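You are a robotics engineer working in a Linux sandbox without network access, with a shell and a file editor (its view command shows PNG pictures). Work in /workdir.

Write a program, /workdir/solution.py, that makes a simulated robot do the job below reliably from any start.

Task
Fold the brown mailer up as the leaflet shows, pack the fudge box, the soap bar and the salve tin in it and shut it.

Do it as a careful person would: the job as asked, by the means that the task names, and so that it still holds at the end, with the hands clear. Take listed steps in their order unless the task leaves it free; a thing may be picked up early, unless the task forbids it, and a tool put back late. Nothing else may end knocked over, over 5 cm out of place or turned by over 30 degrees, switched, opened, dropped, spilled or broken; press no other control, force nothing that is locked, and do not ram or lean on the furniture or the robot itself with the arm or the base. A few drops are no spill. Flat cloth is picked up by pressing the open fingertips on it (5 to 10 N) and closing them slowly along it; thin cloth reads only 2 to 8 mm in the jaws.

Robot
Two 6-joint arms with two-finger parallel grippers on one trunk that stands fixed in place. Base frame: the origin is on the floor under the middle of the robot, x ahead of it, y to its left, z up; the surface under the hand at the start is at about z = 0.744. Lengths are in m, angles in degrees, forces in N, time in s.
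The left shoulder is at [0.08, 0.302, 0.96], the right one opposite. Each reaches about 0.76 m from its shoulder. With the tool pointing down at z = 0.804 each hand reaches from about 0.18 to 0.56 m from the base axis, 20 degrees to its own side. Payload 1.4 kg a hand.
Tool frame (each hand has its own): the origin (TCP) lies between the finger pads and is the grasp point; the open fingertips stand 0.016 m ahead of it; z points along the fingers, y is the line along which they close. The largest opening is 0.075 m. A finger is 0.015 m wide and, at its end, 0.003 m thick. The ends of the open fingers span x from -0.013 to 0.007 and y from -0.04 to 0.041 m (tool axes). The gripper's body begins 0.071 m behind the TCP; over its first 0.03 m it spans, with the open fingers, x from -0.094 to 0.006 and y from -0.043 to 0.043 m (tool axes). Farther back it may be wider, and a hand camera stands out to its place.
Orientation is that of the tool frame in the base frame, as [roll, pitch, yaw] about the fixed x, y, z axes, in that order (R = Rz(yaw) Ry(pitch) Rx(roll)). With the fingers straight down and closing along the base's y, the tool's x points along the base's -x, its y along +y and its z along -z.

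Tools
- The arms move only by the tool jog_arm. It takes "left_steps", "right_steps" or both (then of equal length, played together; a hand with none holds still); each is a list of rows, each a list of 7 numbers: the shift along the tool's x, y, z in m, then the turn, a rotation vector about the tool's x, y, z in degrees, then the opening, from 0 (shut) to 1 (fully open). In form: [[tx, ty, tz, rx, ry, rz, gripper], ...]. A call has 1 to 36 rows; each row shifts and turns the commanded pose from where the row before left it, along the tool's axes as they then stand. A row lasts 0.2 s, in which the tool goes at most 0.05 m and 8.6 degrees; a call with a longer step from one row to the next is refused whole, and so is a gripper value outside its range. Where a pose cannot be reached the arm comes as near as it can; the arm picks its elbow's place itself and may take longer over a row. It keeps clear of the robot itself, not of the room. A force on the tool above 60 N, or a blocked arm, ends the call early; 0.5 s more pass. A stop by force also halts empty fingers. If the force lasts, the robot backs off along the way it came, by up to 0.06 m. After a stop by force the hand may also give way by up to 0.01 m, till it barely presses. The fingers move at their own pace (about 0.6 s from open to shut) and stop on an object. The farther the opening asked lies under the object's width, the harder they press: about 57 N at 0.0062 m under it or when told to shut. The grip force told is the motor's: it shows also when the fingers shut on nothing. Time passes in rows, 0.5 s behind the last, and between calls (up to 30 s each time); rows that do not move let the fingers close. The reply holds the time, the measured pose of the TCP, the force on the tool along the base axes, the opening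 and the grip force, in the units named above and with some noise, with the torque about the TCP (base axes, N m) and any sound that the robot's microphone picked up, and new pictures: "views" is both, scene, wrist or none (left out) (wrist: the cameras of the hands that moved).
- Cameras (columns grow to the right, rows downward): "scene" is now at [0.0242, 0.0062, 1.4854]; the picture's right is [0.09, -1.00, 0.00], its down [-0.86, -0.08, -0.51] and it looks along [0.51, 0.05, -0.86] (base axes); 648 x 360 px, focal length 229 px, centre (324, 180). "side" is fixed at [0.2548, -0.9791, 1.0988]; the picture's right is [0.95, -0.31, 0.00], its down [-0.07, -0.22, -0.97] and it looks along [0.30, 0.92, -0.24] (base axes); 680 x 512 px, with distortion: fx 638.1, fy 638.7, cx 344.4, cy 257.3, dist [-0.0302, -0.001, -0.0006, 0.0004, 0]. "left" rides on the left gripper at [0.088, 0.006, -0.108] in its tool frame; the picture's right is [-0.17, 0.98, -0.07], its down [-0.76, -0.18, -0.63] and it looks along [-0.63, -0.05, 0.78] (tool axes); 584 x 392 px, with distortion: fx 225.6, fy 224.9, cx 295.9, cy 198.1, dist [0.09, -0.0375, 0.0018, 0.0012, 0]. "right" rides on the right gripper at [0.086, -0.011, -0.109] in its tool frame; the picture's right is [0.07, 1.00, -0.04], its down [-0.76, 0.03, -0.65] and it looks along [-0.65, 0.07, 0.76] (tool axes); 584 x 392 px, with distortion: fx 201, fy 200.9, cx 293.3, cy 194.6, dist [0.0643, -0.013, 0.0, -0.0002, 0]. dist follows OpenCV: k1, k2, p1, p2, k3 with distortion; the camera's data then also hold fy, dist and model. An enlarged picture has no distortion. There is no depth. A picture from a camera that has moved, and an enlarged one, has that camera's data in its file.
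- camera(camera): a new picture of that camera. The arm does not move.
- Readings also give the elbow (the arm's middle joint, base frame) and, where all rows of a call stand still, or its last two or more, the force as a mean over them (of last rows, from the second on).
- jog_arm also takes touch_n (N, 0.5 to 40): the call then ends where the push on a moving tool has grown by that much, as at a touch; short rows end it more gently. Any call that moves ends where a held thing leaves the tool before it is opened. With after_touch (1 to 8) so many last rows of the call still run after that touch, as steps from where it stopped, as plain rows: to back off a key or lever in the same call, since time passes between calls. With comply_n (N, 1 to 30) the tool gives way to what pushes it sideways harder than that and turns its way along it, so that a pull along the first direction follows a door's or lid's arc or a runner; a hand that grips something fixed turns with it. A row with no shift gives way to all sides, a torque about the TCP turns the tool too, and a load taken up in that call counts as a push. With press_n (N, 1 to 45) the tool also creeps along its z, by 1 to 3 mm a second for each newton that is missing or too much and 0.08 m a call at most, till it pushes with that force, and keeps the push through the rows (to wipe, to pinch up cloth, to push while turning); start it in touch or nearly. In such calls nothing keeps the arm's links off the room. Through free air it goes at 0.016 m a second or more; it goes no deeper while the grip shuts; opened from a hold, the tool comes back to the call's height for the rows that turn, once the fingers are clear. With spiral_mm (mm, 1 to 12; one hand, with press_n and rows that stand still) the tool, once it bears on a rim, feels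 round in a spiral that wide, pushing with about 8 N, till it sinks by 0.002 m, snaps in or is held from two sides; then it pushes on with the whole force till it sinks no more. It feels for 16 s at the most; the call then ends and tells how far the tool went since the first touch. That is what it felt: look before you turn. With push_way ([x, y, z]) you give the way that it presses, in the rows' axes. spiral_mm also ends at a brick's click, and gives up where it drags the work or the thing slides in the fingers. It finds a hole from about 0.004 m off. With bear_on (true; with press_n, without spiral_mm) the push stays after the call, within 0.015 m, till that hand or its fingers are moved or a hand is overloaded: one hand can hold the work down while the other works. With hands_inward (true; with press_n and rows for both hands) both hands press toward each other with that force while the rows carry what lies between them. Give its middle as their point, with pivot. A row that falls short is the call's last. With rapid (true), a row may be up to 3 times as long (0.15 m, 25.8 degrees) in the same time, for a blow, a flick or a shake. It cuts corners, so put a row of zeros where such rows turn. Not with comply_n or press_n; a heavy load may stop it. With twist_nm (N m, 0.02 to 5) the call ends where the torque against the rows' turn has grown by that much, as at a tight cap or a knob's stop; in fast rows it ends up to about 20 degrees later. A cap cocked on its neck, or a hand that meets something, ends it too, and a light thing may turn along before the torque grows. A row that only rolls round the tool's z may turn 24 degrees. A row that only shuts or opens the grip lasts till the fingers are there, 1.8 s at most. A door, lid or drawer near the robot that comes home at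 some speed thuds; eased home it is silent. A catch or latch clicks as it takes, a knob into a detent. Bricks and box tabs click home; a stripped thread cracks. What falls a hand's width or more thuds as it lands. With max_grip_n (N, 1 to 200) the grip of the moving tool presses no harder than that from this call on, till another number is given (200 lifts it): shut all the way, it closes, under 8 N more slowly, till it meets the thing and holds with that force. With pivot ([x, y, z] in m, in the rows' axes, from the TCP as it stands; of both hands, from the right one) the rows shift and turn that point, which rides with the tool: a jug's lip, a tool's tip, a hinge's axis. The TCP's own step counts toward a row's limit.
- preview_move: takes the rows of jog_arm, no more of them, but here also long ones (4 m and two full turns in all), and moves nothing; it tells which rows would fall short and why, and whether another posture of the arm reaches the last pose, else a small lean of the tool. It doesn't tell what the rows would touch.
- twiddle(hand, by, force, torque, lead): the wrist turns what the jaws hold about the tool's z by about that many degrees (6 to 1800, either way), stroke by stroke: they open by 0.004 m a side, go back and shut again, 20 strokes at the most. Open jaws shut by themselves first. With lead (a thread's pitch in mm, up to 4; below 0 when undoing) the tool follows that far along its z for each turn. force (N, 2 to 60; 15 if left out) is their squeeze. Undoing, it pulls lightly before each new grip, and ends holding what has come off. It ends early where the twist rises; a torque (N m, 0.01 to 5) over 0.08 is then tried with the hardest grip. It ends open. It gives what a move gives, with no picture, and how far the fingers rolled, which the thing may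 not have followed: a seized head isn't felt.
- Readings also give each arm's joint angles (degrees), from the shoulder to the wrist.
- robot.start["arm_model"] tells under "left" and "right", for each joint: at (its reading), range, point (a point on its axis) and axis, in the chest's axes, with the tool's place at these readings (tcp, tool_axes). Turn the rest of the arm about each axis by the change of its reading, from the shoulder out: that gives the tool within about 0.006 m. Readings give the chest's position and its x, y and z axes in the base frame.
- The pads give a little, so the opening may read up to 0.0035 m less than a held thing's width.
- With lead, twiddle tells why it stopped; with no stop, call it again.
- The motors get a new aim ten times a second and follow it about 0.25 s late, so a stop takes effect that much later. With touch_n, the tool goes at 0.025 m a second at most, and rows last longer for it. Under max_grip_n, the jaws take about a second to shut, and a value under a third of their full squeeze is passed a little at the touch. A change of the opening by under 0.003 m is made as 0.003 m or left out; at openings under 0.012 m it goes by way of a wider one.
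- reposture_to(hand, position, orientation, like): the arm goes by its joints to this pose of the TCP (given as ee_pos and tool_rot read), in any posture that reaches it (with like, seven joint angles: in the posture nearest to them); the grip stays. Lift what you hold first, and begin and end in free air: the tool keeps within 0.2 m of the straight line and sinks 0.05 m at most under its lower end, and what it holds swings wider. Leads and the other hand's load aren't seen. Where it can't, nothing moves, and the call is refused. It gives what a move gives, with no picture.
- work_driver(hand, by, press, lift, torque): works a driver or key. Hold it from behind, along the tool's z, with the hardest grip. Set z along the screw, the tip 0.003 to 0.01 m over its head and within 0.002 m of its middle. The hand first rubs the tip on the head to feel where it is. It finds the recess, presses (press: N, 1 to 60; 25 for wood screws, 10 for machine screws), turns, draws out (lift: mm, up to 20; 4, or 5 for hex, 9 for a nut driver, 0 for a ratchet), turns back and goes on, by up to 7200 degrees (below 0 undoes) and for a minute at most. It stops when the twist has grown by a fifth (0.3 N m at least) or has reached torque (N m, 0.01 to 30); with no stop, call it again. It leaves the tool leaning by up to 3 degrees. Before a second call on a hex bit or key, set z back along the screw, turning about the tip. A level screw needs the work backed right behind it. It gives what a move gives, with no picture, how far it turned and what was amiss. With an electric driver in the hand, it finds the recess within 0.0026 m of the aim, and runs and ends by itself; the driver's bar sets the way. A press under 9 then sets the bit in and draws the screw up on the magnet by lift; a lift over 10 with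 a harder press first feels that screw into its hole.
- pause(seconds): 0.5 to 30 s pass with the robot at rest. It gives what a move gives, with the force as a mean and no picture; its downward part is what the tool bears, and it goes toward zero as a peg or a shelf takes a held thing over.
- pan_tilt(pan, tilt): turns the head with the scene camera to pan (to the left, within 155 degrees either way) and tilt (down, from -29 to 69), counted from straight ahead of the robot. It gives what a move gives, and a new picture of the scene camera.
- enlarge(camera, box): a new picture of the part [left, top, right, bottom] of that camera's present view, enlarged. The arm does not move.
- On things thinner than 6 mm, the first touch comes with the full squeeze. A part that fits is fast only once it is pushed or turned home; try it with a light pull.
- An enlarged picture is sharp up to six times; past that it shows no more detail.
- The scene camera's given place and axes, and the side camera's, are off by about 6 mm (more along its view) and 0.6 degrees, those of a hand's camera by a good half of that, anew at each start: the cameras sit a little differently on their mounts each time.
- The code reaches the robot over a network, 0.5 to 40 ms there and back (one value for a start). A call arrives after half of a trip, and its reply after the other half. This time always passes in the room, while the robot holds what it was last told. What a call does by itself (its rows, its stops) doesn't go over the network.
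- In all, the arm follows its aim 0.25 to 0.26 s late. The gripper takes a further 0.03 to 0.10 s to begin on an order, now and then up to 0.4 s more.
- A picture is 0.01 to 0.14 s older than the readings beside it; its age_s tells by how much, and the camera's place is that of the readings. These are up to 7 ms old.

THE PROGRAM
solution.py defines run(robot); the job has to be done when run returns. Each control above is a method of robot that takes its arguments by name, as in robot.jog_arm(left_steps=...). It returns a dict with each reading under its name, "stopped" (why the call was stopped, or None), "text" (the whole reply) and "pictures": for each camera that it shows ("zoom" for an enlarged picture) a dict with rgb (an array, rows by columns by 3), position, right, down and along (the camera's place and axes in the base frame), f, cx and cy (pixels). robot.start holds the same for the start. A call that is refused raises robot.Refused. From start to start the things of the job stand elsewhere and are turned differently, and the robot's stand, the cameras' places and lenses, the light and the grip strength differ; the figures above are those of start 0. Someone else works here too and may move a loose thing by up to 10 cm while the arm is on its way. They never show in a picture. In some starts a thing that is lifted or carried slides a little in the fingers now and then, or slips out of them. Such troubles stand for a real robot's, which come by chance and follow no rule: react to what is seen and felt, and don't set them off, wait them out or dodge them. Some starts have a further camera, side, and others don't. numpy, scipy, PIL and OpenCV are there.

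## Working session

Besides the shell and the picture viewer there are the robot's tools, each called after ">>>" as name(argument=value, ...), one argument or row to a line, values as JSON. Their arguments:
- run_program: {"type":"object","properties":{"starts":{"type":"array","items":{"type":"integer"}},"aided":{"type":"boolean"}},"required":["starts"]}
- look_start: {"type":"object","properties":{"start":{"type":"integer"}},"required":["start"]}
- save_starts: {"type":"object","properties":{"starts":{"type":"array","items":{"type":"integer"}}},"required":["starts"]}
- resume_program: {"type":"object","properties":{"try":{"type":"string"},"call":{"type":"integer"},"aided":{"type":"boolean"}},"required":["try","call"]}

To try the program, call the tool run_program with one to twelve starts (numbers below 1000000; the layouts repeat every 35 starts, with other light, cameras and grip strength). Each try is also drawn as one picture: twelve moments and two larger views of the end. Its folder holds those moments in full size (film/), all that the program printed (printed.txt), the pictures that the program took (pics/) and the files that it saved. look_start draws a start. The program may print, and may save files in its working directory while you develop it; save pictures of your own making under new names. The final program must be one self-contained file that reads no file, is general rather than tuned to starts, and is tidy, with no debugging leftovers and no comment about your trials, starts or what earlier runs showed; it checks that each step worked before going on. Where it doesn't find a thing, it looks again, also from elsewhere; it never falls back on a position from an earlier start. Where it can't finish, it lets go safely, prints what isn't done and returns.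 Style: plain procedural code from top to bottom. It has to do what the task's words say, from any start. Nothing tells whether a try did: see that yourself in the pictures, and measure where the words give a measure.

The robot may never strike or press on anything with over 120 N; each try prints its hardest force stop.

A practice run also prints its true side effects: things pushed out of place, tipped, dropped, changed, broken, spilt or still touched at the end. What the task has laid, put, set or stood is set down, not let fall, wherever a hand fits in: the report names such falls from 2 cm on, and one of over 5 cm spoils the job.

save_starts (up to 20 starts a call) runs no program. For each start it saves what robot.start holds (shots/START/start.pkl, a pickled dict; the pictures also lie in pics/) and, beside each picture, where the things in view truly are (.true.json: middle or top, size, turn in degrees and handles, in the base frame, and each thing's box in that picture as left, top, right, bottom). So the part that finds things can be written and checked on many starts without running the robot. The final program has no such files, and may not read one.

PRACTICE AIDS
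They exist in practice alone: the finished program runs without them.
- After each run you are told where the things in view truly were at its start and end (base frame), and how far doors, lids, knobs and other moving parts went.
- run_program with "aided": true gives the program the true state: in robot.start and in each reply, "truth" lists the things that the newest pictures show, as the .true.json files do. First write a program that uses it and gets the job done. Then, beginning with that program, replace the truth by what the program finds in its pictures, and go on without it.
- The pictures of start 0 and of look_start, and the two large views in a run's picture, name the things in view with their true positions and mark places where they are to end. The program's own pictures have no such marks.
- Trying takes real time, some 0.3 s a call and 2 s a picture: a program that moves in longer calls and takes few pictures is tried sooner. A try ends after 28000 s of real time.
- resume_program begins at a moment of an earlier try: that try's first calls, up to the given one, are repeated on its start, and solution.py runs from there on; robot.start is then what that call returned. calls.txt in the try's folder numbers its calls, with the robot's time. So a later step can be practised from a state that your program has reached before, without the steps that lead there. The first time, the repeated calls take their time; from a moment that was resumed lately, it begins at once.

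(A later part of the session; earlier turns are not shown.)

```bash
cd /workdir && wc -l src/*.py && ls runs | tail -20
```

```text
  303 src/a_base.py
  294 src/b_model.py
  150 src/b_observe.py
  145 src/c_items.py
  287 src/d_lay.py
  265 src/e_walls.py
  181 src/f_sides.py
   95 src/g_pack.py
  146 src/h_lid.py
   62 src/i_run.py
 1928 total
134_start77
135_start77
136_start77
137_start77
138_start77
139_start78
140_start78
141_start78
142_start100
142_start101
142_start102
142_start103
142_start104
142_start105
142_start108
142_start119
142_start132
142_start161
142_start96
142_start99
```

```bash
cd /workdir && cat src/a_base.py src/i_run.py
```

```text
"""Fold the brown mailer, pack the fudge box, the soap bar and the salve tin in it, and shut it.

Poses are 4 x 4 matrices in metres. Places on the mailer are given in millimetres in its own frame: the origin
lies on the table under the middle of its floor, y points to the lid and z up.
"""
import re

import cv2
import numpy as np
from scipy.optimize import least_squares
from scipy.spatial.transform import Rotation

X, Y, Z = np.eye(3)
HANDS = ('left', 'right')
SIDE = {'left': 1.0, 'right': -1.0}
OTHER = {'left': 'right', 'right': 'left'}
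state = {}


# ---------------------------------------------------------------- geometry

def mm(*values):
    return np.array(values, float) / 1000


def unit(v):
    v = np.asarray(v, float)
    return v / np.linalg.norm(v, axis=-1, keepdims=True)


def sin(degrees):
    return np.sin(np.radians(degrees))


def cos(degrees):
    return np.cos(np.radians(degrees))


def wrap(degrees):
    return (degrees + 180) % 360 - 180


def heading(v):
    return np.degrees(np.arctan2(v[1], v[0]))


def turn(axis, degrees):
    return cv2.Rodrigues(unit(axis) * np.radians(degrees))[0]


def pose(place=(0, 0, 0), axes=np.eye(3)):
    T = np.eye(4)
    T[:3, :3], T[:3, 3] = axes, place
    return T


def nudge(v):
    """The pose made of a shift and a rotation vector."""
    return pose(v[:3], cv2.Rodrigues(np.array(v[3:], float))[0])


def inverse(T):
    return pose(-T[:3, :3].T @ T[:3, 3], T[:3, :3].T)


def carry(T, points):
    return np.asarray(points, float) @ T[:3, :3].T + T[:3, 3]


def about(point, axis, degrees):
    R = turn(axis, degrees)
    return pose(point - R @ point, R)


def axes(z, x=None, y=None):
    """Axes with the given z, and x or y as near as may be to the given one."""
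    z = unit(z)
    x = np.cross(y, z) if x is None else np.asarray(x, float)
    x = unit(x - z * (z @ x))
    return np.c_[x, np.cross(z, x), z]


def offset(A, B):
    """The shift and the rotation vector that lead from pose A to pose B."""
    return B[:3, 3] - A[:3, 3], Rotation.from_matrix(B[:3, :3] @ A[:3, :3].T).as_rotvec()


def between(A, B, share):
    shift, spin = offset(A, B)
    return pose(A[:3, 3] + share * shift, cv2.Rodrigues(share * spin)[0] @ A[:3, :3])


def require(condition, trouble):
    if not condition:
        raise RuntimeError(trouble)


# ---------------------------------------------------------------- the arms

LOWEST = np.array([-148, -88, 20, -88, 2, -118.0])
HIGHEST = np.array([173, 118, 175, 88, 178, 118.0])
STIFFNESS = np.array([80, 80, 80, 10, 10, 10.0])    # of the joints' servos, N m / rad
FLEX = 0.08                                         # what the links give, as a share of what the servos give
STICTION = np.array([0.2, 0.4, 0.3, 0.27, 0.23, 0.24])
TIP = mm(-3, 0, 16)
HAND_CORNERS = mm(*[(x, s * y, z) for s in (-1, 1) for x, y, z in (
    (-10, 40, 16), (4, 40, 16), (-100, 45, -46), (-94, 48, -87), (6, 48, -57), (108, 25, -115), (80, 25, -92))])
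SHUT_HAND_CORNERS = mm(*[(x, s * y, z) for s in (-1, 1) for x, y, z in ((-100, 27, -57), (-94, 48, -73), (6, 48, -73))])


def links(hand, q):
    """The frames of the six joints and of the tool."""
    s = SIDE[hand]
    T, frames = np.eye(4), []
    for place, axis, angle in (((0.06, 0.3 * s, 0.96), Z, -s * q[0]), ((0.02, 0, 0), Y, q[1]),
                               ((0, 0, 0.264), Y, q[2] - 90), ((0.245, 0, 0.06), Y, q[3] - 90),
                               ((0, 0, -0.074), X, s * (q[4] - 90)), ((0, 0, 0), Z, s * q[5]),
                               ((-0.044, 0, -0.1663), Y, 180)):
        T = T @ pose(place, turn(axis, angle))
        frames.append(T)
    return frames


def joint_angles(hand, T):
    """The joint angles of an ideal arm for a tool pose; a pose that is too far gives a straight elbow."""
    s = SIDE[hand]
    x, z = T[:3, 0], T[:3, 2]
    wrist = T[:3, 3] - 0.1663 * z - 0.044 * x - (0.06, 0.3 * s, 0.96)
    out = unit(wrist * (1, 1, 0))
    across = np.cross(Z, out)
    link = unit(z - across * (across @ z))
    end = wrist - 0.074 * link - 0.02 * out
    upper, fore = 0.264, np.hypot(0.245, 0.06)
    bend = np.arccos(np.clip((end @ end - upper ** 2 - fore ** 2) / (2 * upper * fore), -1, 1))
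    shoulder = np.arctan2(end @ out, end[2]) - np.arctan2(fore * np.sin(bend), upper + fore * np.cos(bend))
    elbow = bend + np.arctan2(0.06, 0.245)
    pitch = np.arctan2(link @ out, link[2]) - shoulder - elbow
    unrolled = np.cross(across, link)
    roll = -s * np.arctan2(np.cross(unrolled, x) @ z, unrolled @ x)
    return wrap(np.degrees([-s * np.arctan2(out[1], out[0]), shoulder, elbow, pitch,
                            np.pi / 2 + s * np.arcsin(across @ z), roll]))


def torques(hand, frames, point, force):
    """The joint torques that a force at a point on the hand makes."""
    s = SIDE[hand]
    spindles = [F[:3, :3] @ a for F, a in zip(frames, (-s * Z, Y, Y, Y, s * X, s * Z))]
    levers = [point - F[:3, 3] for F in frames[:6]]
    return (np.cross(levers, force) * spindles).sum(1)


def sag(hand, q):
    frames = links(hand, q)
    return FLEX * np.degrees(torques(hand, frames, carry(frames[5], mm(0, 0, -25)), -14 * Z) / STIFFNESS)


def true_pose(hand, q, arm):
    """Where the tool is when the joints read q, given the arm's calibration."""
    return arm['base'] @ links(hand, q + arm['zeros'] + sag(hand, q))[-1]


def true_angles(hand, T):
    return joint_angles(hand, inverse(state[hand]['base']) @ T)


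def leeway(hand, T):
    """The room that a tool pose leaves: degrees to the nearest joint limit, or mm to the robot's own stand."""
    q = true_angles(hand, T) - state[hand]['zeros']
    frames = links(hand, q)
    balls = np.r_[carry(frames[-1], mm((0, 0, 0), (88, 0, -108), (-44, 0, -75), (-44, 0, -166))), [frames[3][:3, 3]]]
    clear = 1000 * np.linalg.norm(np.maximum(balls[:, ::2] - (0.145, 0.92), 0), axis=1) - (35, 38, 62, 55, 35)
    return min((q - LOWEST).min(), (HIGHEST - q).min(), clear.min())


def read_pose(hand):
    reply = state['reply']
    return pose(reply[hand + '_ee_pos'], Rotation.from_euler('xyz', reply[hand + '_tool_rot'], True).as_matrix())


def tool_pose(hand):
    return true_pose(hand, joint_angles(hand, read_pose(hand)), state[hand])


def opening(hand):
    return state['reply'][hand + '_opening']


def tool_at(point, R, part=TIP):
    """The tool pose with axes R that puts a part of the hand on a point."""
    return pose(point - R @ part, R)


# ---------------------------------------------------------------- moving

def call(name, **arguments):
    reply = getattr(state['robot'], name)(**arguments)
    if 'left_ee_pos' in reply:
        state['reply'] = reply
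        state['clicks'] += sum(line.count('click') for line in reply['text'].splitlines() if line.startswith('heard'))
    return reply


def stop(T, gap=None, force=(0, 0, 0), part=TIP):
    """A point of a path: the tool pose, the opening in mm, and the force that a part of the hand exerts there."""
    return {'pose': T, 'gap': gap, 'force': np.array(force, float), 'part': part}


def next_row(hand, aim):
    """The jog row to an aim. It leads the soft joints by what their friction and the wanted force take."""
    arm = state[hand]
    q = true_angles(hand, aim['pose'])
    arm['lead'] = np.clip(arm['lead'] + 2 * (q - true_angles(hand, arm['aim']['pose'])), -STICTION, STICTION)
    frames = links(hand, q)
    load = torques(hand, frames, carry(frames[-1], aim['part']), aim['force'])
    q = q - arm['zeros'] - sag(hand, q) + arm['lead'] + (1 + FLEX) * np.degrees(load / STIFFNESS)
    order = links(hand, np.clip(q, LOWEST + 0.5, HIGHEST - 0.5))[-1]
    shift, spin = offset(np.eye(4), inverse(arm['order']) @ order)
    arm['order'], arm['aim'] = order, aim
    return [float(v) for v in (*shift, *np.degrees(spin), np.clip(aim['gap'] / 75, 0, 1))]


def settle(hand):
    """Order an arm to stay where it is, so that the pose from which its next rows count is known."""
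    for _ in range(4):
        reply = state['reply']
        state[hand].update(order=read_pose(hand), aim=stop(tool_pose(hand), 1000 * opening(hand)), lead=np.zeros(6))
        try:
            call('reposture_to', hand=hand, position=reply[hand + '_ee_pos'], orientation=reply[hand + '_tool_rot'],
                 like=reply[hand + '_joint angles'])
            return
        except state['robot'].Refused:
            away = [*read_pose(hand)[:3, :3].T @ mm(10, 10 * SIDE[hand], 10), 0, 0, 0, np.clip(opening(hand) / 0.075, 0, 1)]
            call('jog_arm', **{hand + '_steps': [[float(v) for v in away]]})


def move(paths, speed=0.2, spin=40, wait=0, **options):
    """Take one or both hands through their stops, in step. Returns False if the robot ended the move early."""
    aims = {hand: [state[hand]['aim']] for hand in paths}
    for hand, (aim,) in aims.items():
        if not aim['force'].any():
            state[hand]['lead'] += 2 * (true_angles(hand, aim['pose']) - true_angles(hand, tool_pose(hand)))
    for i in range(max(len(path) for path in paths.values())):
        legs = {hand: (aims[hand][-1], path[min(i, len(path) - 1)]) for hand, path in paths.items()}
        seconds = 0.2
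        for a, b in legs.values():
            far, wide = np.linalg.norm(offset(a['pose'], b['pose']), axis=1)
            seconds = max(seconds, far / speed, np.degrees(wide) / spin, np.linalg.norm(b['force'] - a['force']) / 30)
        count = int(np.ceil(seconds / 0.2 - 0.05))
        for hand, (a, b) in legs.items():
            gap = a['gap'] if b['gap'] is None else b['gap']
            for u in np.arange(1, count + 1) / count:
                aims[hand].append(stop(between(a['pose'], b['pose'], u), a['gap'] + u * (gap - a['gap']),
                                       a['force'] + u * (b['force'] - a['force']),
                                       a['part'] if a['force'].any() and not b['force'].any() else b['part']))
    aims = {hand: path[1:] + path[-1:] * round(wait / 0.2) for hand, path in aims.items()}
    while len(aims[next(iter(aims))]):
        rows = {hand + '_steps': [next_row(hand, aim) for aim in path[:36]] for hand, path in aims.items()}
        steps = np.concatenate(list(rows.values()))
        rapid = np.linalg.norm(steps[:, :3], axis=1).max() > 0.049 or np.linalg.norm(steps[:, 3:6], axis=1).max() > 8.5
        reply = call('jog_arm', **rows, **options, **({'rapid': True} if rapid else {}))
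        done = 36
        for hand in paths:
            if reply['stopped'] or hand + ' hand out of reach' in reply['text']:
                settle(hand)
        require(all(float(far) < 0.03 for far in re.findall(r'short by ([\d.]+) m', reply['text'])), 'an arm fell short')
        if reply['stopped']:
            flap_gave = re.search(r'row (\d+).*held thing left', reply['stopped'])
            require(flap_gave, 'an arm was stopped on its way')
            if state['carrying']:
                return False
            done = int(flap_gave.group(1))
        aims = {hand: path[done:] or path[-1:] * bool(reply['stopped']) for hand, path in aims.items()}
    return True


def set_gap(hand, gap, **options):
    """Open or shut a hand where it is, and wait till the fingers are there."""
    move({hand: [dict(state[hand]['aim'], gap=value) for value in (None, gap, gap)]}, **options)


def swing(hand, T, floor, gap=None, start=None):
    """Stops along the joints' direct way to a pose, raised where the hand would come below a height."""
    start = state[hand]['aim']['pose'] if start is None else start
    a, b = true_angles(hand, start), true_angles(hand, T)
    path = []
    for u in np.linspace(0, 1, 2 + int(np.abs(b - a).max() / 14))[1:-1]:
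        P = state[hand]['base'] @ links(hand, a + u * (b - a))[-1]
        path.append(stop(pose(Z * max(0, floor - carry(P, HAND_CORNERS)[:, 2].min())) @ P, gap))
    return path + [stop(T, gap)]


def park():
    """Both arms swing out of the scene camera's view."""
    move({hand: swing(hand, state[hand]['base'] @ links(hand, [-65, 5, 85, 75, 90, 0])[-1], 0.9, 75)
          for hand in HANDS}, speed=0.5, spin=100)


def take_over(robot):
    state.clear()
    state.update(robot=robot, reply=robot.start, carrying=None, clicks=0, goods={}, packed={}, locked=[])
    for hand in HANDS:
        state[hand] = {'base': np.eye(4), 'zeros': np.zeros(6), 'mount': np.eye(4)}
        settle(hand)


# ---------------------------------------------------------------- the job

def get_ready():
    park()
    survey()
    for hand in HANDS:
        calibrate(hand)
    chart_table()


def retreat():
    """After trouble, the hands stop pressing, put back what they carry, let go and leave the work."""
    for hand in HANDS:
        settle(hand)
    if state['carrying']:
        hand, grip = state['carrying']
        T = state[hand]['aim']['pose'].copy()
        T[2, 3] = state['table'] + 0.1
        if move({hand: [stop(T), stop(aside(hand, T))]}) and fly(hand, raised(grip, 40)):
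            set_down(hand, grip)
        state['carrying'] = None
    for hand in HANDS:
        set_gap(hand, max(26, 1000 * opening(hand)), max_grip_n=200)
        if np.linalg.norm(carry(tool_pose(hand), TIP) - on(0, 30, 60)) < 0.27:
            let_go(hand)
    park()


STEPS = (
    (get_ready, 'finding the flat mailer'),
    (clear_table, 'making room for it'),
    (lay_square, 'laying it square'),
    (fold_front_wall, 'raising the front wall'),
    (fold_back_wall, 'raising the back wall'),
    (fold_ears, 'folding the ears in'),
    (fold_sides, 'rolling the side walls over them'),
    (pack_goods, 'packing the goods'),
    (fold_wings, "folding the lid's wings"),
    (shut_lid, 'shutting the lid'),
)


def run(robot):
    take_over(robot)
    done, setbacks = 0, 0
    while done < len(STEPS) and setbacks < 3:
        try:
            if setbacks and done > 2:
                observe(dict(state['folds']))
            STEPS[done][0]()
            done, setbacks = done + 1, 0
        except (RuntimeError, robot.Refused) as trouble:
            print(f'Trouble in {STEPS[done][1]}: {trouble}')
            setbacks += 1
            try:
                retreat()
            except (RuntimeError, robot.Refused) as trouble:
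                print(f'Trouble in drawing back: {trouble}')
    if done < len(STEPS):
        print('Not done: ' + ', '.join(words for _, words in STEPS[done:]) + '.')
```

```bash
cd /workdir && cat src/b_model.py src/b_observe.py
```

```text
# ---------------------------------------------------------------- the mailer

CARD = 0.003
ACROSS = {'left': -1.0, 'right': 1.0}
ALONG = {'front': -1.0, 'back': 1.0}


def cut_panels():
    """The die-cut: for each panel its parent, a point of its crease, the way it points and its outline."""
    def both(half):
        return half + [(-x, y) for x, y in half[::-1]]

    panels = {
        'floor': (None, (0, 0), Y, both([(98.3, -59), (98.3, 59)])),
        'front wall': ('floor', (0, -59), -Y, both([(95.3, -123.6), (95.3, -59)])),
        'back wall': ('floor', (0, 59), Y, both([(95.3, 59), (95.3, 124)])),
        'lid': ('back wall', (0, 124), Y, both([(87.3, 124), (87.3, 238.6)])),
        'tuck': ('lid', (0, 238.6), Y, both([(82.5, 238.6), (82.5, 277.6), (79.6, 286.4), (72.2, 293.8), (63.4, 296.7)])),
    }
    for side, s in ACROSS.items():
        ear = [(95.3, 62.3), (146, 62.3), (150, 66.3), (150, 106), (125, 119.5), (95.3, 121.7)]
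        for name, parent, crease, outline in (
                ('front ear', 'front wall', 95.3, [(x, -y) for x, y in ear[::-1]]),
                ('back ear', 'back wall', 95.3, ear),
                ('outer wall', 'floor', 98.3, [(98.3, -60.3), (163.3, -60.3), (163.3, 60.3), (98.3, 60.3)]),
                ('wall top', side + ' outer wall', 163.3, [(163.3, -56), (170.2, -56), (170.2, 56), (163.3, 56)]),
                ('inner wall', side + ' wall top', 170.2, [(170.2, -55.7), (233, -53), (233, 53), (170.2, 55.7)]),
                ('front tab', side + ' inner wall', 233, [(233, -41.5), (236, -41.5), (236, -20.5), (233, -20.5)]),
                ('back tab', side + ' inner wall', 233, [(233, 20.5), (236, 20.5), (236, 41.5), (233, 41.5)]),
                ('wing', 'lid', 87.3, [(87.3, 126.5), (95, 128), (105, 132), (115, 139), (125, 149), (135, 162),
                                       (143, 175), (143, 211.5), (87.3, 231.3)])):
            panels[side + ' ' + name] = (parent, (s * crease, 0), s * X, [(s * x, y) for x, y in outline][::int(s)])
    return {name: {'parent': parent, 'crease': mm(*crease, 1.5), 'axis': np.cross(way, Z),
                   'outline': mm(*[(x, y, 1.5) for x, y in outline])}
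            for name, (parent, crease, way, outline) in panels.items()}


PANELS = cut_panels()


def within(name, points, margin=0.0):
    """Which points of the flat blank's plane lie in a panel."""
    corners = PANELS[name]['outline']
    outward = unit(np.cross(np.roll(corners, -1, 0) - corners, Z))
    return (points @ outward.T - (corners * outward).sum(1) < margin).all(-1)


def cut_edges():
    """Points along the cut edges of the flat blank, their outward directions and their panels."""
    points, outward, owners = [], [], []
    for name, panel in PANELS.items():
        for a, b in zip(panel['outline'], np.roll(panel['outline'], -1, 0)):
            count = int(np.linalg.norm(b - a) / 0.005)
            points += [a + (b - a) * (i + 0.5) / count for i in range(count)]
            outward += [unit(np.cross(b - a, Z))] * count
            owners += [name] * count
    points, outward, owners = np.array(points), np.array(outward), np.array(owners)
    crease = np.any([within(name, points + 0.001 * outward) for name in PANELS], 0)
    notch = np.linalg.norm(points - mm(0, -123.6, 1.5), axis=1) < 0.012
    return points[~crease & ~notch], outward[~crease & ~notch], owners[~crease & ~notch]


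EDGE_POINTS, EDGE_OUTWARD, EDGE_OWNERS = cut_edges()


def panel_poses(place, folds):
    """For each panel, the pose that carries it from the flat blank to where it is now."""
    poses = {None: place}
    for name, panel in PANELS.items():
        poses[name] = poses[panel['parent']]
        if folds.get(name):
            poses[name] = poses[name] @ about(panel['crease'], panel['axis'], folds[name])
    return poses


# ---------------------------------------------------------------- seeing

def camera_pose(picture):
    return pose(picture['position'], axes(picture['along'], x=picture['right']))


def pixels(picture, camera, points):
    seen = carry(inverse(camera), points)
    x, y = seen[..., 0] / np.maximum(seen[..., 2], 0.001), seen[..., 1] / np.maximum(seen[..., 2], 0.001)
    if picture.get('dist') is not None:
        k1, k2, p1, p2, k3 = picture['dist']
        x, y = np.clip(x, -5, 5), np.clip(y, -5, 5)
        r = np.minimum(x * x + y * y, 3)
        x, y = x * k + 2 * p1 * x * y + p2 * (r + 2 * x * x), y * k + p1 * (r + 2 * y * y) + 2 * p2 * x * y
    return np.stack([picture['f'] * x + picture['cx'], picture.get('fy', picture['f']) * y + picture['cy']], -1)


def balanced(rgb):
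    """A picture with so much of its colour cast taken off that its bluest part, the table, is plainly blue."""
    small = cv2.resize(rgb, (80, 50), interpolation=cv2.INTER_AREA).reshape(-1, 3) + 4.0
    small = small[small[:, 2] >= np.percentile(small[:, 2], 20)]
    bluest = np.percentile(np.log(small[:, 0] / small[:, 2]), 8)
    return (rgb * np.exp((bluest - np.clip(bluest, -0.55, -0.36)) * np.array([-0.4, 0, 0.6]))).astype(np.float32)


def colours_at(picture, places):
    if 'balanced' not in picture:
        picture['balanced'] = balanced(picture['rgb'])
    return cv2.remap(picture['balanced'], places.astype(np.float32), None, cv2.INTER_LINEAR)


def warmth(rgb):
    """Above 0 on the brown card, below 0 on the blue table."""
    return (rgb[..., 0] - rgb[..., 2]) / (rgb[..., 0] + rgb[..., 2] + 10)


def table_grid(cell):
    x, y = np.meshgrid(np.arange(0, 1.1, cell), np.arange(-0.9, 0.9, cell), indexing='ij')
    return np.stack([x, y, np.full(x.shape, state['table'])], -1)


def scene_picture():
    state['scene'] = call('camera', camera='scene')['pictures']['scene']
    return state['scene'], camera_pose(state['scene']) @ state['head']


def close_up(point, radius):
    """An enlarged scene picture of the ball round a point, and its camera's true pose."""
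    scene = state['scene']
    camera = camera_pose(scene) @ state['head']
    size = np.array(scene['rgb'].shape[1::-1])
    half = size * np.clip(scene['f'] * radius / carry(inverse(camera), point)[2] / size[1], 1 / 12, 1 / 2)
    middle = np.clip(pixels(scene, camera, point), half, size - half)
    box = [int(round(v)) for v in (*(middle - half), *(middle + half))]
    picture = call('enlarge', camera='scene', box=box)['pictures']['zoom']
    return picture, camera @ inverse(camera_pose(scene)) @ camera_pose(picture)


def spot_blank(picture, camera):
    """The flat blank's rough pose, by sliding its shape over a view from above; None if it isn't there."""
    grid = table_grid(0.005)
    view = np.clip(warmth(colours_at(picture, pixels(picture, camera, grid))), -0.15, 0.2)
    x, y = np.meshgrid(np.arange(-56, 57) * 0.005, np.arange(-56, 57) * 0.005, indexing='ij')
    flat = np.stack([x, y + 0.06, 0 * x], -1)
    shape = np.any([within(name, flat, 0.001) for name in PANELS], 0).astype(np.float32)
    rim = shape - 0.7 * cv2.erode(shape, np.ones((11, 11)))
    ring = cv2.dilate(shape, np.ones((11, 11))) - shape
    best, found = 0.15, None
    for yaw in range(0, 360, 3):
        stencil = cv2.warpAffine(rim / rim.sum() - ring / ring.sum(), cv2.getRotationMatrix2D((56, 56), yaw, 1), x.shape)
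        score = cv2.filter2D(view, -1, stencil, borderType=cv2.BORDER_CONSTANT)
        if score.max() > best:
            best = score.max()
            found = pose(grid[np.unravel_index(score.argmax(), score.shape)], turn(Z, yaw)) @ pose(mm(0, -60, 0))
    return found


def blank_outline(picture, camera, place, reach):
    """Points of the flat blank's outline, the way across it in the picture, and where card meets table there."""
    free = ~np.any([within(name, EDGE_POINTS + 0.008 * EDGE_OUTWARD) for name in PANELS], 0)
    points, outward = EDGE_POINTS[free], EDGE_OUTWARD[free]
    camera = inverse(place) @ camera
    points[:, 2] = np.where(((camera[:3, 3] - points) * outward).sum(1) > 0, 0, CARD)
    start = pixels(picture, camera, points)
    across = unit(pixels(picture, camera, points + 0.001 * np.cross(Z, outward)) - start + 1e-9) @ [[0, 1], [-1, 0]]
    steps = np.arange(-reach - 4, reach + 4.1, 0.5)
    rgb = colours_at(picture, start[:, None] + steps[:, None] * across[:, None])
    means = np.lib.stride_tricks.sliding_window_view(warmth(rgb), 8, 1).mean(2)
    inner, outer = means[:, :-8], means[:, 8:]
    score = np.where((inner > 0.05) & (outer < -0.05), inner - outer, 0)
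    good = (score.max(1) > 0) & (unit(points - camera[:3, 3]) @ camera[:3, 2] > cos(54))
    first = score.argmax(1)
    ramp = np.take_along_axis(rgb[..., 0] - rgb[..., 2], first[:, None] + np.arange(16), 1)
    high, low = ramp[:, :3].mean(1, keepdims=True), ramp[:, -3:].mean(1, keepdims=True)
    shift = steps[first + 3] - 0.25 + 0.5 * np.clip((ramp[:, 3:-3] - low) / np.maximum(high - low, 1), 0, 1).sum(1)
    return points[good], across[good], (start + shift[:, None] * across)[good]


def fit_outline(picture, poses, count, reaches):
    """Fit the numbers from which poses() makes the camera's and the flat blank's pose; None if they won't fit."""
    values = np.zeros(count)
    for reach in reaches:
        points, across, found = blank_outline(picture, *poses(values), reach)
        if len(points) < 50:
            return None

        def misses(v):
            camera, place = poses(v)
            return np.r_[((pixels(picture, camera, carry(place, points)) - found) * across).sum(1), 5 * v]

        fit = least_squares(misses, values, loss='soft_l1', f_scale=max(0.4, reach / 10), x_scale=0.02)
        values = fit.x
    return poses(values) if np.median(np.abs(fit.fun)) < 0.6 else None


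def locate_blank():
    """Find the flat blank with the scene camera."""
    for _ in range(3):
        rough = spot_blank(*scene_picture())
        if rough is not None:
            picture, camera = close_up(carry(rough, mm(0, 60, 0)), 0.26)
            fit = fit_outline(picture, lambda v: (camera, rough @ nudge([v[0], v[1], 0, 0, 0, v[2]])), 3, (14, 6, 3))
            if fit is not None:
                state['mailer'] = fit[1]
                return
    require(False, 'the flat mailer cannot be found')


def survey():
    """Find the blank, and from its known shape the table's height and how the scene camera truly sits."""
    state.update(table=0.744, head=np.eye(4), folds=dict.fromkeys(PANELS, 0.0))
    for pan in (0, 20, -20):
        state['scene'] = call('pan_tilt', pan=pan, tilt=60)['pictures']['scene']
        rough = spot_blank(state['scene'], camera_pose(state['scene']))
        if rough is None:
            continue
        picture, told = close_up(carry(rough, mm(0, 60, 0)), 0.26)
        fit = fit_outline(picture, lambda v: (told, rough @ nudge(v)), 6, (16, 8, 3, 3))
        if fit is not None:
            level = pose(fit[1][:3, 3], axes(Z, x=fit[1][:3, 0]))
            head = camera_pose(state['scene'])
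            state.update(mailer=level, table=level[2, 3], head=inverse(head) @ level @ inverse(fit[1]) @ head)
            return
    require(False, 'the flat mailer cannot be found')


# ---------------------------------------------------------------- calibrating the arms on the flat blank

def viewpoints(hand, count):
    """Tool poses that show the blank to the hand camera and differ as much as may be, in a short round."""
    random, poses = np.random.default_rng(0), []
    middle = carry(state['mailer'], mm(0, 60, 0))
    for _ in range(1500):
        pointing = (random.uniform(-0.5, 1.2), -SIDE[hand] * random.uniform(-0.5, 1.4), -1)
        spot = (random.uniform(0.3, 0.52), SIDE[hand] * random.uniform(-0.08, 0.24), 0)
        T = tool_at(spot, axes(pointing, x=(*random.normal(size=2), 0)))
        T[2, 3] += state['table'] + random.uniform(0.08, 0.14) - carry(T, HAND_CORNERS)[:, 2].min()
        lens, sight = carry(T, mm(90, 0, -110)), T[:3, :3] @ unit((-0.35, 0, 0.9))
        if min(lens[0], carry(T, mm(-44, 0, -160))[0]) > 0.24 and sight[2] < -0.55 and leeway(hand, T) > 8:
            poses.append((np.linalg.norm(lens + sight * (middle[2] - lens[2]) / sight[2] - middle), T))
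    poses = [T for _, T in sorted(poses, key=lambda entry: entry[0])[:100]]
    angles = np.array([true_angles(hand, T) * (2, 2, 2, 1, 1, 0.6) for T in poses])
    apart = np.linalg.norm(angles[:, None] - angles, axis=2)
    chosen = [int(angles[:, 5].argmin())]
    while len(chosen) < count:
        chosen.append(int(apart[chosen].min(0).argmax()))
    tour = [chosen.pop(0)]
    while chosen:
        tour.append(chosen.pop(apart[tour[-1], chosen].argmin()))
    return [poses[i] for i in tour]


def fit_arm(hand, sightings):
    """The errors of an arm's base, joint zeros and camera mount that explain where its camera was seen to be."""
    spread = np.array([0.012, 0.008, 0.008] + [0.012] * 3 + [0.1, 1, 1, 3, 2, 3] + [0.003, 0.003, 0.005] + [0.005] * 3)
    foot = pose((0.06, 0.3 * SIDE[hand], 0.96))

    def arm(v):
        v = v * spread
        return {'base': foot @ nudge(v[:6]) @ inverse(foot), 'zeros': v[6:12], 'mount': nudge(v[12:])}

    def misses(v):
        guess = arm(v)
        gaps = [offset(true_pose(hand, q, guess), camera @ inverse(mount @ guess['mount']))
                for q, mount, camera in sightings]
        return np.r_[(np.array(gaps) / [[0.0006], [0.0025]]).ravel(), v]

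    fit = least_squares(misses, least_squares(misses, np.zeros(18), ftol=1e-3).x, loss='soft_l1', f_scale=2, ftol=1e-3)
    require(np.median(np.abs(fit.fun)) < 2.5, f'the {hand} arm cannot be calibrated')
    return arm(fit.x)


def hand_camera(hand):
    """The hand camera's picture in the last reply, and that camera's true pose."""
    picture = state['reply']['pictures'][hand]
    return picture, tool_pose(hand) @ inverse(read_pose(hand)) @ camera_pose(picture) @ state[hand]['mount']


def calibrate(hand):
    """Look at the blank from many sides, and learn from that where the arm truly is."""
    for _ in range(3):
        place, sightings = state['mailer'], []
        for T in viewpoints(hand, 12):
            move({hand: swing(hand, T, state['table'] + 0.08)}, speed=0.4, spin=100, wait=0.4, views='wrist')
            picture = state['reply']['pictures'][hand]
            told = camera_pose(picture)
            fit = fit_outline(picture, lambda v: (told @ nudge(v), place), 6, (45, 30, 15, 6, 3, 3))
            if fit is not None:
                sightings.append((joint_angles(hand, read_pose(hand)), inverse(read_pose(hand)) @ told, fit[0]))
        park()
        locate_blank()
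        if len(sightings) >= 7 and np.linalg.norm(offset(place, state['mailer'])[0]) < 0.002:
            state[hand].update(fit_arm(hand, sightings))
            state[hand]['aim'] = stop(true_pose(hand, joint_angles(hand, state[hand]['order']), state[hand]), 75)
            return
    require(False, f'the {hand} arm cannot be calibrated')


# ---------------------------------------------------------------- seeing how far the mailer is folded

JOINTS = [name for name in PANELS if name != 'floor' and 'tab' not in name]
OUTLINES = np.array([np.resize(panel['outline'], (10, 3)) for panel in PANELS.values()])
OUTWARD = np.array([np.resize(unit(np.cross(np.roll(panel['outline'], -1, 0) - panel['outline'], Z)), (10, 3))
                    for panel in PANELS.values()])
SLABS = np.concatenate([OUTLINES - 0.001 * Z, OUTLINES + 0.001 * Z], 1)
OWNERS = np.array([list(PANELS).index(name) for name in EDGE_OWNERS])


def arm_mask(picture, camera):
    """Where the arms may hide things in a picture."""
    mask = np.zeros(picture['rgb'].shape[:2], np.uint8)
    for hand in HANDS:
        frames = [state[hand]['base'] @ T for T in links(hand, true_angles(hand, tool_pose(hand)))]
        elbow, knuckle, wrist = (T[:3, 3] for T in frames[2:5])
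        body, lens, *tips = carry(frames[-1], np.r_[mm((-44, 0, -75), (95, 0, -115)), TIP + np.outer((-0.5, 0.5), Y) * opening(hand)])
        for a, b, radii in ((elbow, knuckle, (70, 58)), (knuckle, wrist, (58, 58)), (wrist, body, (55, 68)),
                            (knuckle, carry(frames[3], mm(70, 0, -74)), (45, 48)), (body, lens, (20, 25)),
                            (body, tips[0], (55, 12)), (body, tips[1], (55, 12))):
            for point, radius in zip(np.linspace(a, b, 9), np.linspace(*radii, 9) / 1000):
                depth = carry(inverse(camera), point)[2]
                if depth > 0.2:
                    cv2.circle(mask, [int(v) for v in pixels(picture, camera, point)], int(picture['f'] * radius / depth), 1, -1)
    return mask > 0


def before_table(picture, camera):
    """The pixels that have the table behind them, and not the floor or the leaflet, which are brown too."""
    rows, columns = np.indices(picture['rgb'].shape[:2])
    rays = np.stack([columns - picture['cx'], rows - picture['cy'], 0 * rows + picture['f']], -1) @ camera[:3, :3].T
    points = camera[:3, 3] + rays * (camera[2, 3] - state['table']) / np.maximum(-rays[..., 2:], 1)
    return (look_up('inside', points) > 0) & (look_up('room', points) > 0)


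def cue_maps(picture, camera):
    """For each pixel, how much it looks like card, and how much like a cut edge of it."""
    rgb, hidden = balanced(picture['rgb']), arm_mask(picture, camera)
    card = np.clip((warmth(cv2.GaussianBlur(rgb, (0, 0), 0.8)) - 0.1) / 0.08, -1, 1)
    card = np.clip(2 * cv2.GaussianBlur(card, (0, 0), 1.8) + 0.55, -1, 1)
    card = np.where(card > 0, card * before_table(picture, camera), card * ~hidden * np.clip(rgb.max(2) / 20, 0, 1))
    light = np.log(rgb[..., 0] + 12)
    rough = cv2.GaussianBlur(np.abs(cv2.GaussianBlur(light, (0, 0), 0.7) - cv2.GaussianBlur(light, (0, 0), 2)), (0, 0), 1.5)
    beside_arm = cv2.dilate((hidden & (cv2.blur(card, (5, 5)) < 0.2)).astype(np.uint8), np.ones((13, 13))) > 0
    return card, np.where(beside_arm, 0, np.tanh(rough / 0.12) - 0.45).astype(np.float32)


def covered(picture, camera, poses):
    """The pixels of a picture that panels with these poses cover."""
    mask = np.zeros(picture['rgb'].shape[:2], np.uint8)
    for corners in 16 * pixels(picture, camera, [carry(poses[name], slab) for name, slab in zip(PANELS, SLABS)]):
        cv2.fillConvexPoly(mask, cv2.convexHull(corners.astype(np.int32)), 1, shift=4)
    return mask > 0


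def edges_in_view(camera, poses):
    """Points along the cut edges of panels with these poses, and how fully a camera sees the cut at each."""
    stack = np.array([poses[name] for name in PANELS])
    R, origins, lens = stack[:, :3, :3], stack[:, None, :3, 3], camera[:3, 3]
    points = (R[OWNERS] @ EDGE_POINTS[..., None])[..., 0] + origins[OWNERS, 0]
    facing = ((R[OWNERS] @ EDGE_OUTWARD[..., None])[..., 0] * unit(lens - points)).sum(1)
    points, facing = points[facing > 0], facing[facing > 0]
    start, end = (points - origins) @ R - CARD / 2 * Z, (lens - origins) @ R - CARD / 2 * Z
    share = start[..., 2:] / (start[..., 2:] - end[..., 2:])
    beyond = (start + share * (end - start)) @ OUTWARD.transpose(0, 2, 1) - (OUTLINES * OUTWARD).sum(2)[:, None]
    hidden = ((share[..., 0] > 0.002) & (beyond < 0.001).all(2)).any(0)
    return points, np.minimum(2 * facing, 1) * ~hidden


def climb(score, values, moves, steps):
    """Step along the moves for as long as that raises the score, in ever smaller steps."""
    best = score(values)
    for step in steps:
        before = -np.inf
        while best > before + 5:
            before = best
            for change in (sign * step * move for move in moves if move.any() for sign in (1, -1)):
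                while (tried := score(values + change)) > best:
                    best, values = tried, values + change
    return values


def fit_mailer(picture, camera, expected, locked):
    """The pose and the folds that best cover the card in a picture and meet its cut edges, and how well they do."""
    card, cut = cue_maps(picture, camera)
    old = np.array([0, 0, 0] + [state['folds'][name] for name in JOINTS])
    hoped = np.array([0, 0, 0] + [expected.get(name, state['folds'][name]) for name in JOINTS])
    firmness = np.array([1, 1, 2] + [(1.5 if name in expected else 6) * (5 if name == 'lid' else 1) for name in JOINTS])
    moves = {name: move * (name not in locked) for name, move in zip(['x', 'y', 'yaw'] + JOINTS, np.eye(len(old)))}

    def shape(v):
        return state['mailer'] @ pose(mm(v[0], v[1], 0), turn(Z, v[2] / 2)), dict(zip(JOINTS, v[3:]))

    def score(v):
        poses = panel_poses(*shape(v))
        points, shown = edges_in_view(camera, poses)
        edges = cv2.remap(cut, pixels(picture, camera, points)[None].astype(np.float32), None, cv2.INTER_LINEAR)[0]
        under_table = sum(min(0, angle) for name, angle in zip(JOINTS, v[3:]) if PANELS[name]['parent'] == 'floor')
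        return card[covered(picture, camera, poses)].sum() + 12 * edges @ shown + 50 * under_table - firmness @ np.hypot(v - hoped, 2)

    values = max((climb(score, v, list(moves.values())[:3], (32, 12, 4, 1.5)) for v in (old, hoped)), key=score)
    for name in [name for name in moves if name in expected and moves[name].any()] * 2:
        move = moves[name]
        low, high = sorted((old @ move, hoped @ move))
        angles = np.arange(-52 if 'ear' in name else low - 20, high + 21, 4)
        values = max([values] + [values + move * (a - values @ move) for a in angles], key=score)
    paired = [moves['back wall'] - 1.5 * moves['lid'] + 0.5 * moves['tuck'], moves['lid'] - 2 * moves['tuck'],
              moves['y'] + 0.4 * moves['back wall'] - moves['front wall']]
    place, folds = shape(climb(score, values, list(moves.values()) + paired, (8, 4, 2, 1, 0.5)))
    return place, folds, np.mean(card[covered(picture, camera, panel_poses(place, folds))] > -0.5)


def seek_mailer(picture, camera, folds):
    """The rough pose of a mailer that has been moved far, by sliding its shape over a picture at every turn."""
    card, found = cue_maps(picture, camera)[0], []
    middle = pixels(picture, camera, on(0, 0, 0)).astype(int)
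    spots = table_grid(CELL)[(distance_to(on(0, 0, 0)) < 0.25) & (state['inside'] > 0)]
    for yaw in range(-90, 91, 6):
        place = state['mailer'] @ pose(axes=turn(Z, yaw))
        shape = covered(picture, camera, panel_poses(place, folds)).astype(np.float32)
        fits = cv2.filter2D(card, -1, shape, anchor=middle.tolist(), borderType=cv2.BORDER_CONSTANT)
        fits = cv2.remap(fits, pixels(picture, camera, spots)[None].astype(np.float32), None, cv2.INTER_LINEAR)[0]
        found.append((fits.max(), pose(spots[fits.argmax()], place[:3, :3])))
    return max(found, key=lambda entry: entry[0])[1]


def observe(expected):
    """See where the mailer is and how it is folded, after a step that should have set the expected folds."""
    before = state['mailer']
    for attempt in range(4):
        scene = scene_picture()
        if attempt == 2:
            state['mailer'] = before
            state['mailer'] = seek_mailer(*scene, {**state['folds'], **expected})
        if attempt == 3:
            expected = {**state['folds'], **expected}
        place, folds, match = fit_mailer(*close_up(on(0, 30, 60), 0.22), expected, state['locked'])
        jumped, state['mailer'] = astray(place) > 3, place
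        if match > (0.93 if attempt == 3 else 0.96) and not jumped:
            state['folds'] = folds
            return
    state['mailer'] = before
    require(False, 'the mailer is not as it should be')


def folds_of(*words):
    """The present folds of the panels that have one of the words in their name."""
    return {name: angle for name, angle in state['folds'].items() if any(word in name for word in words)}
```

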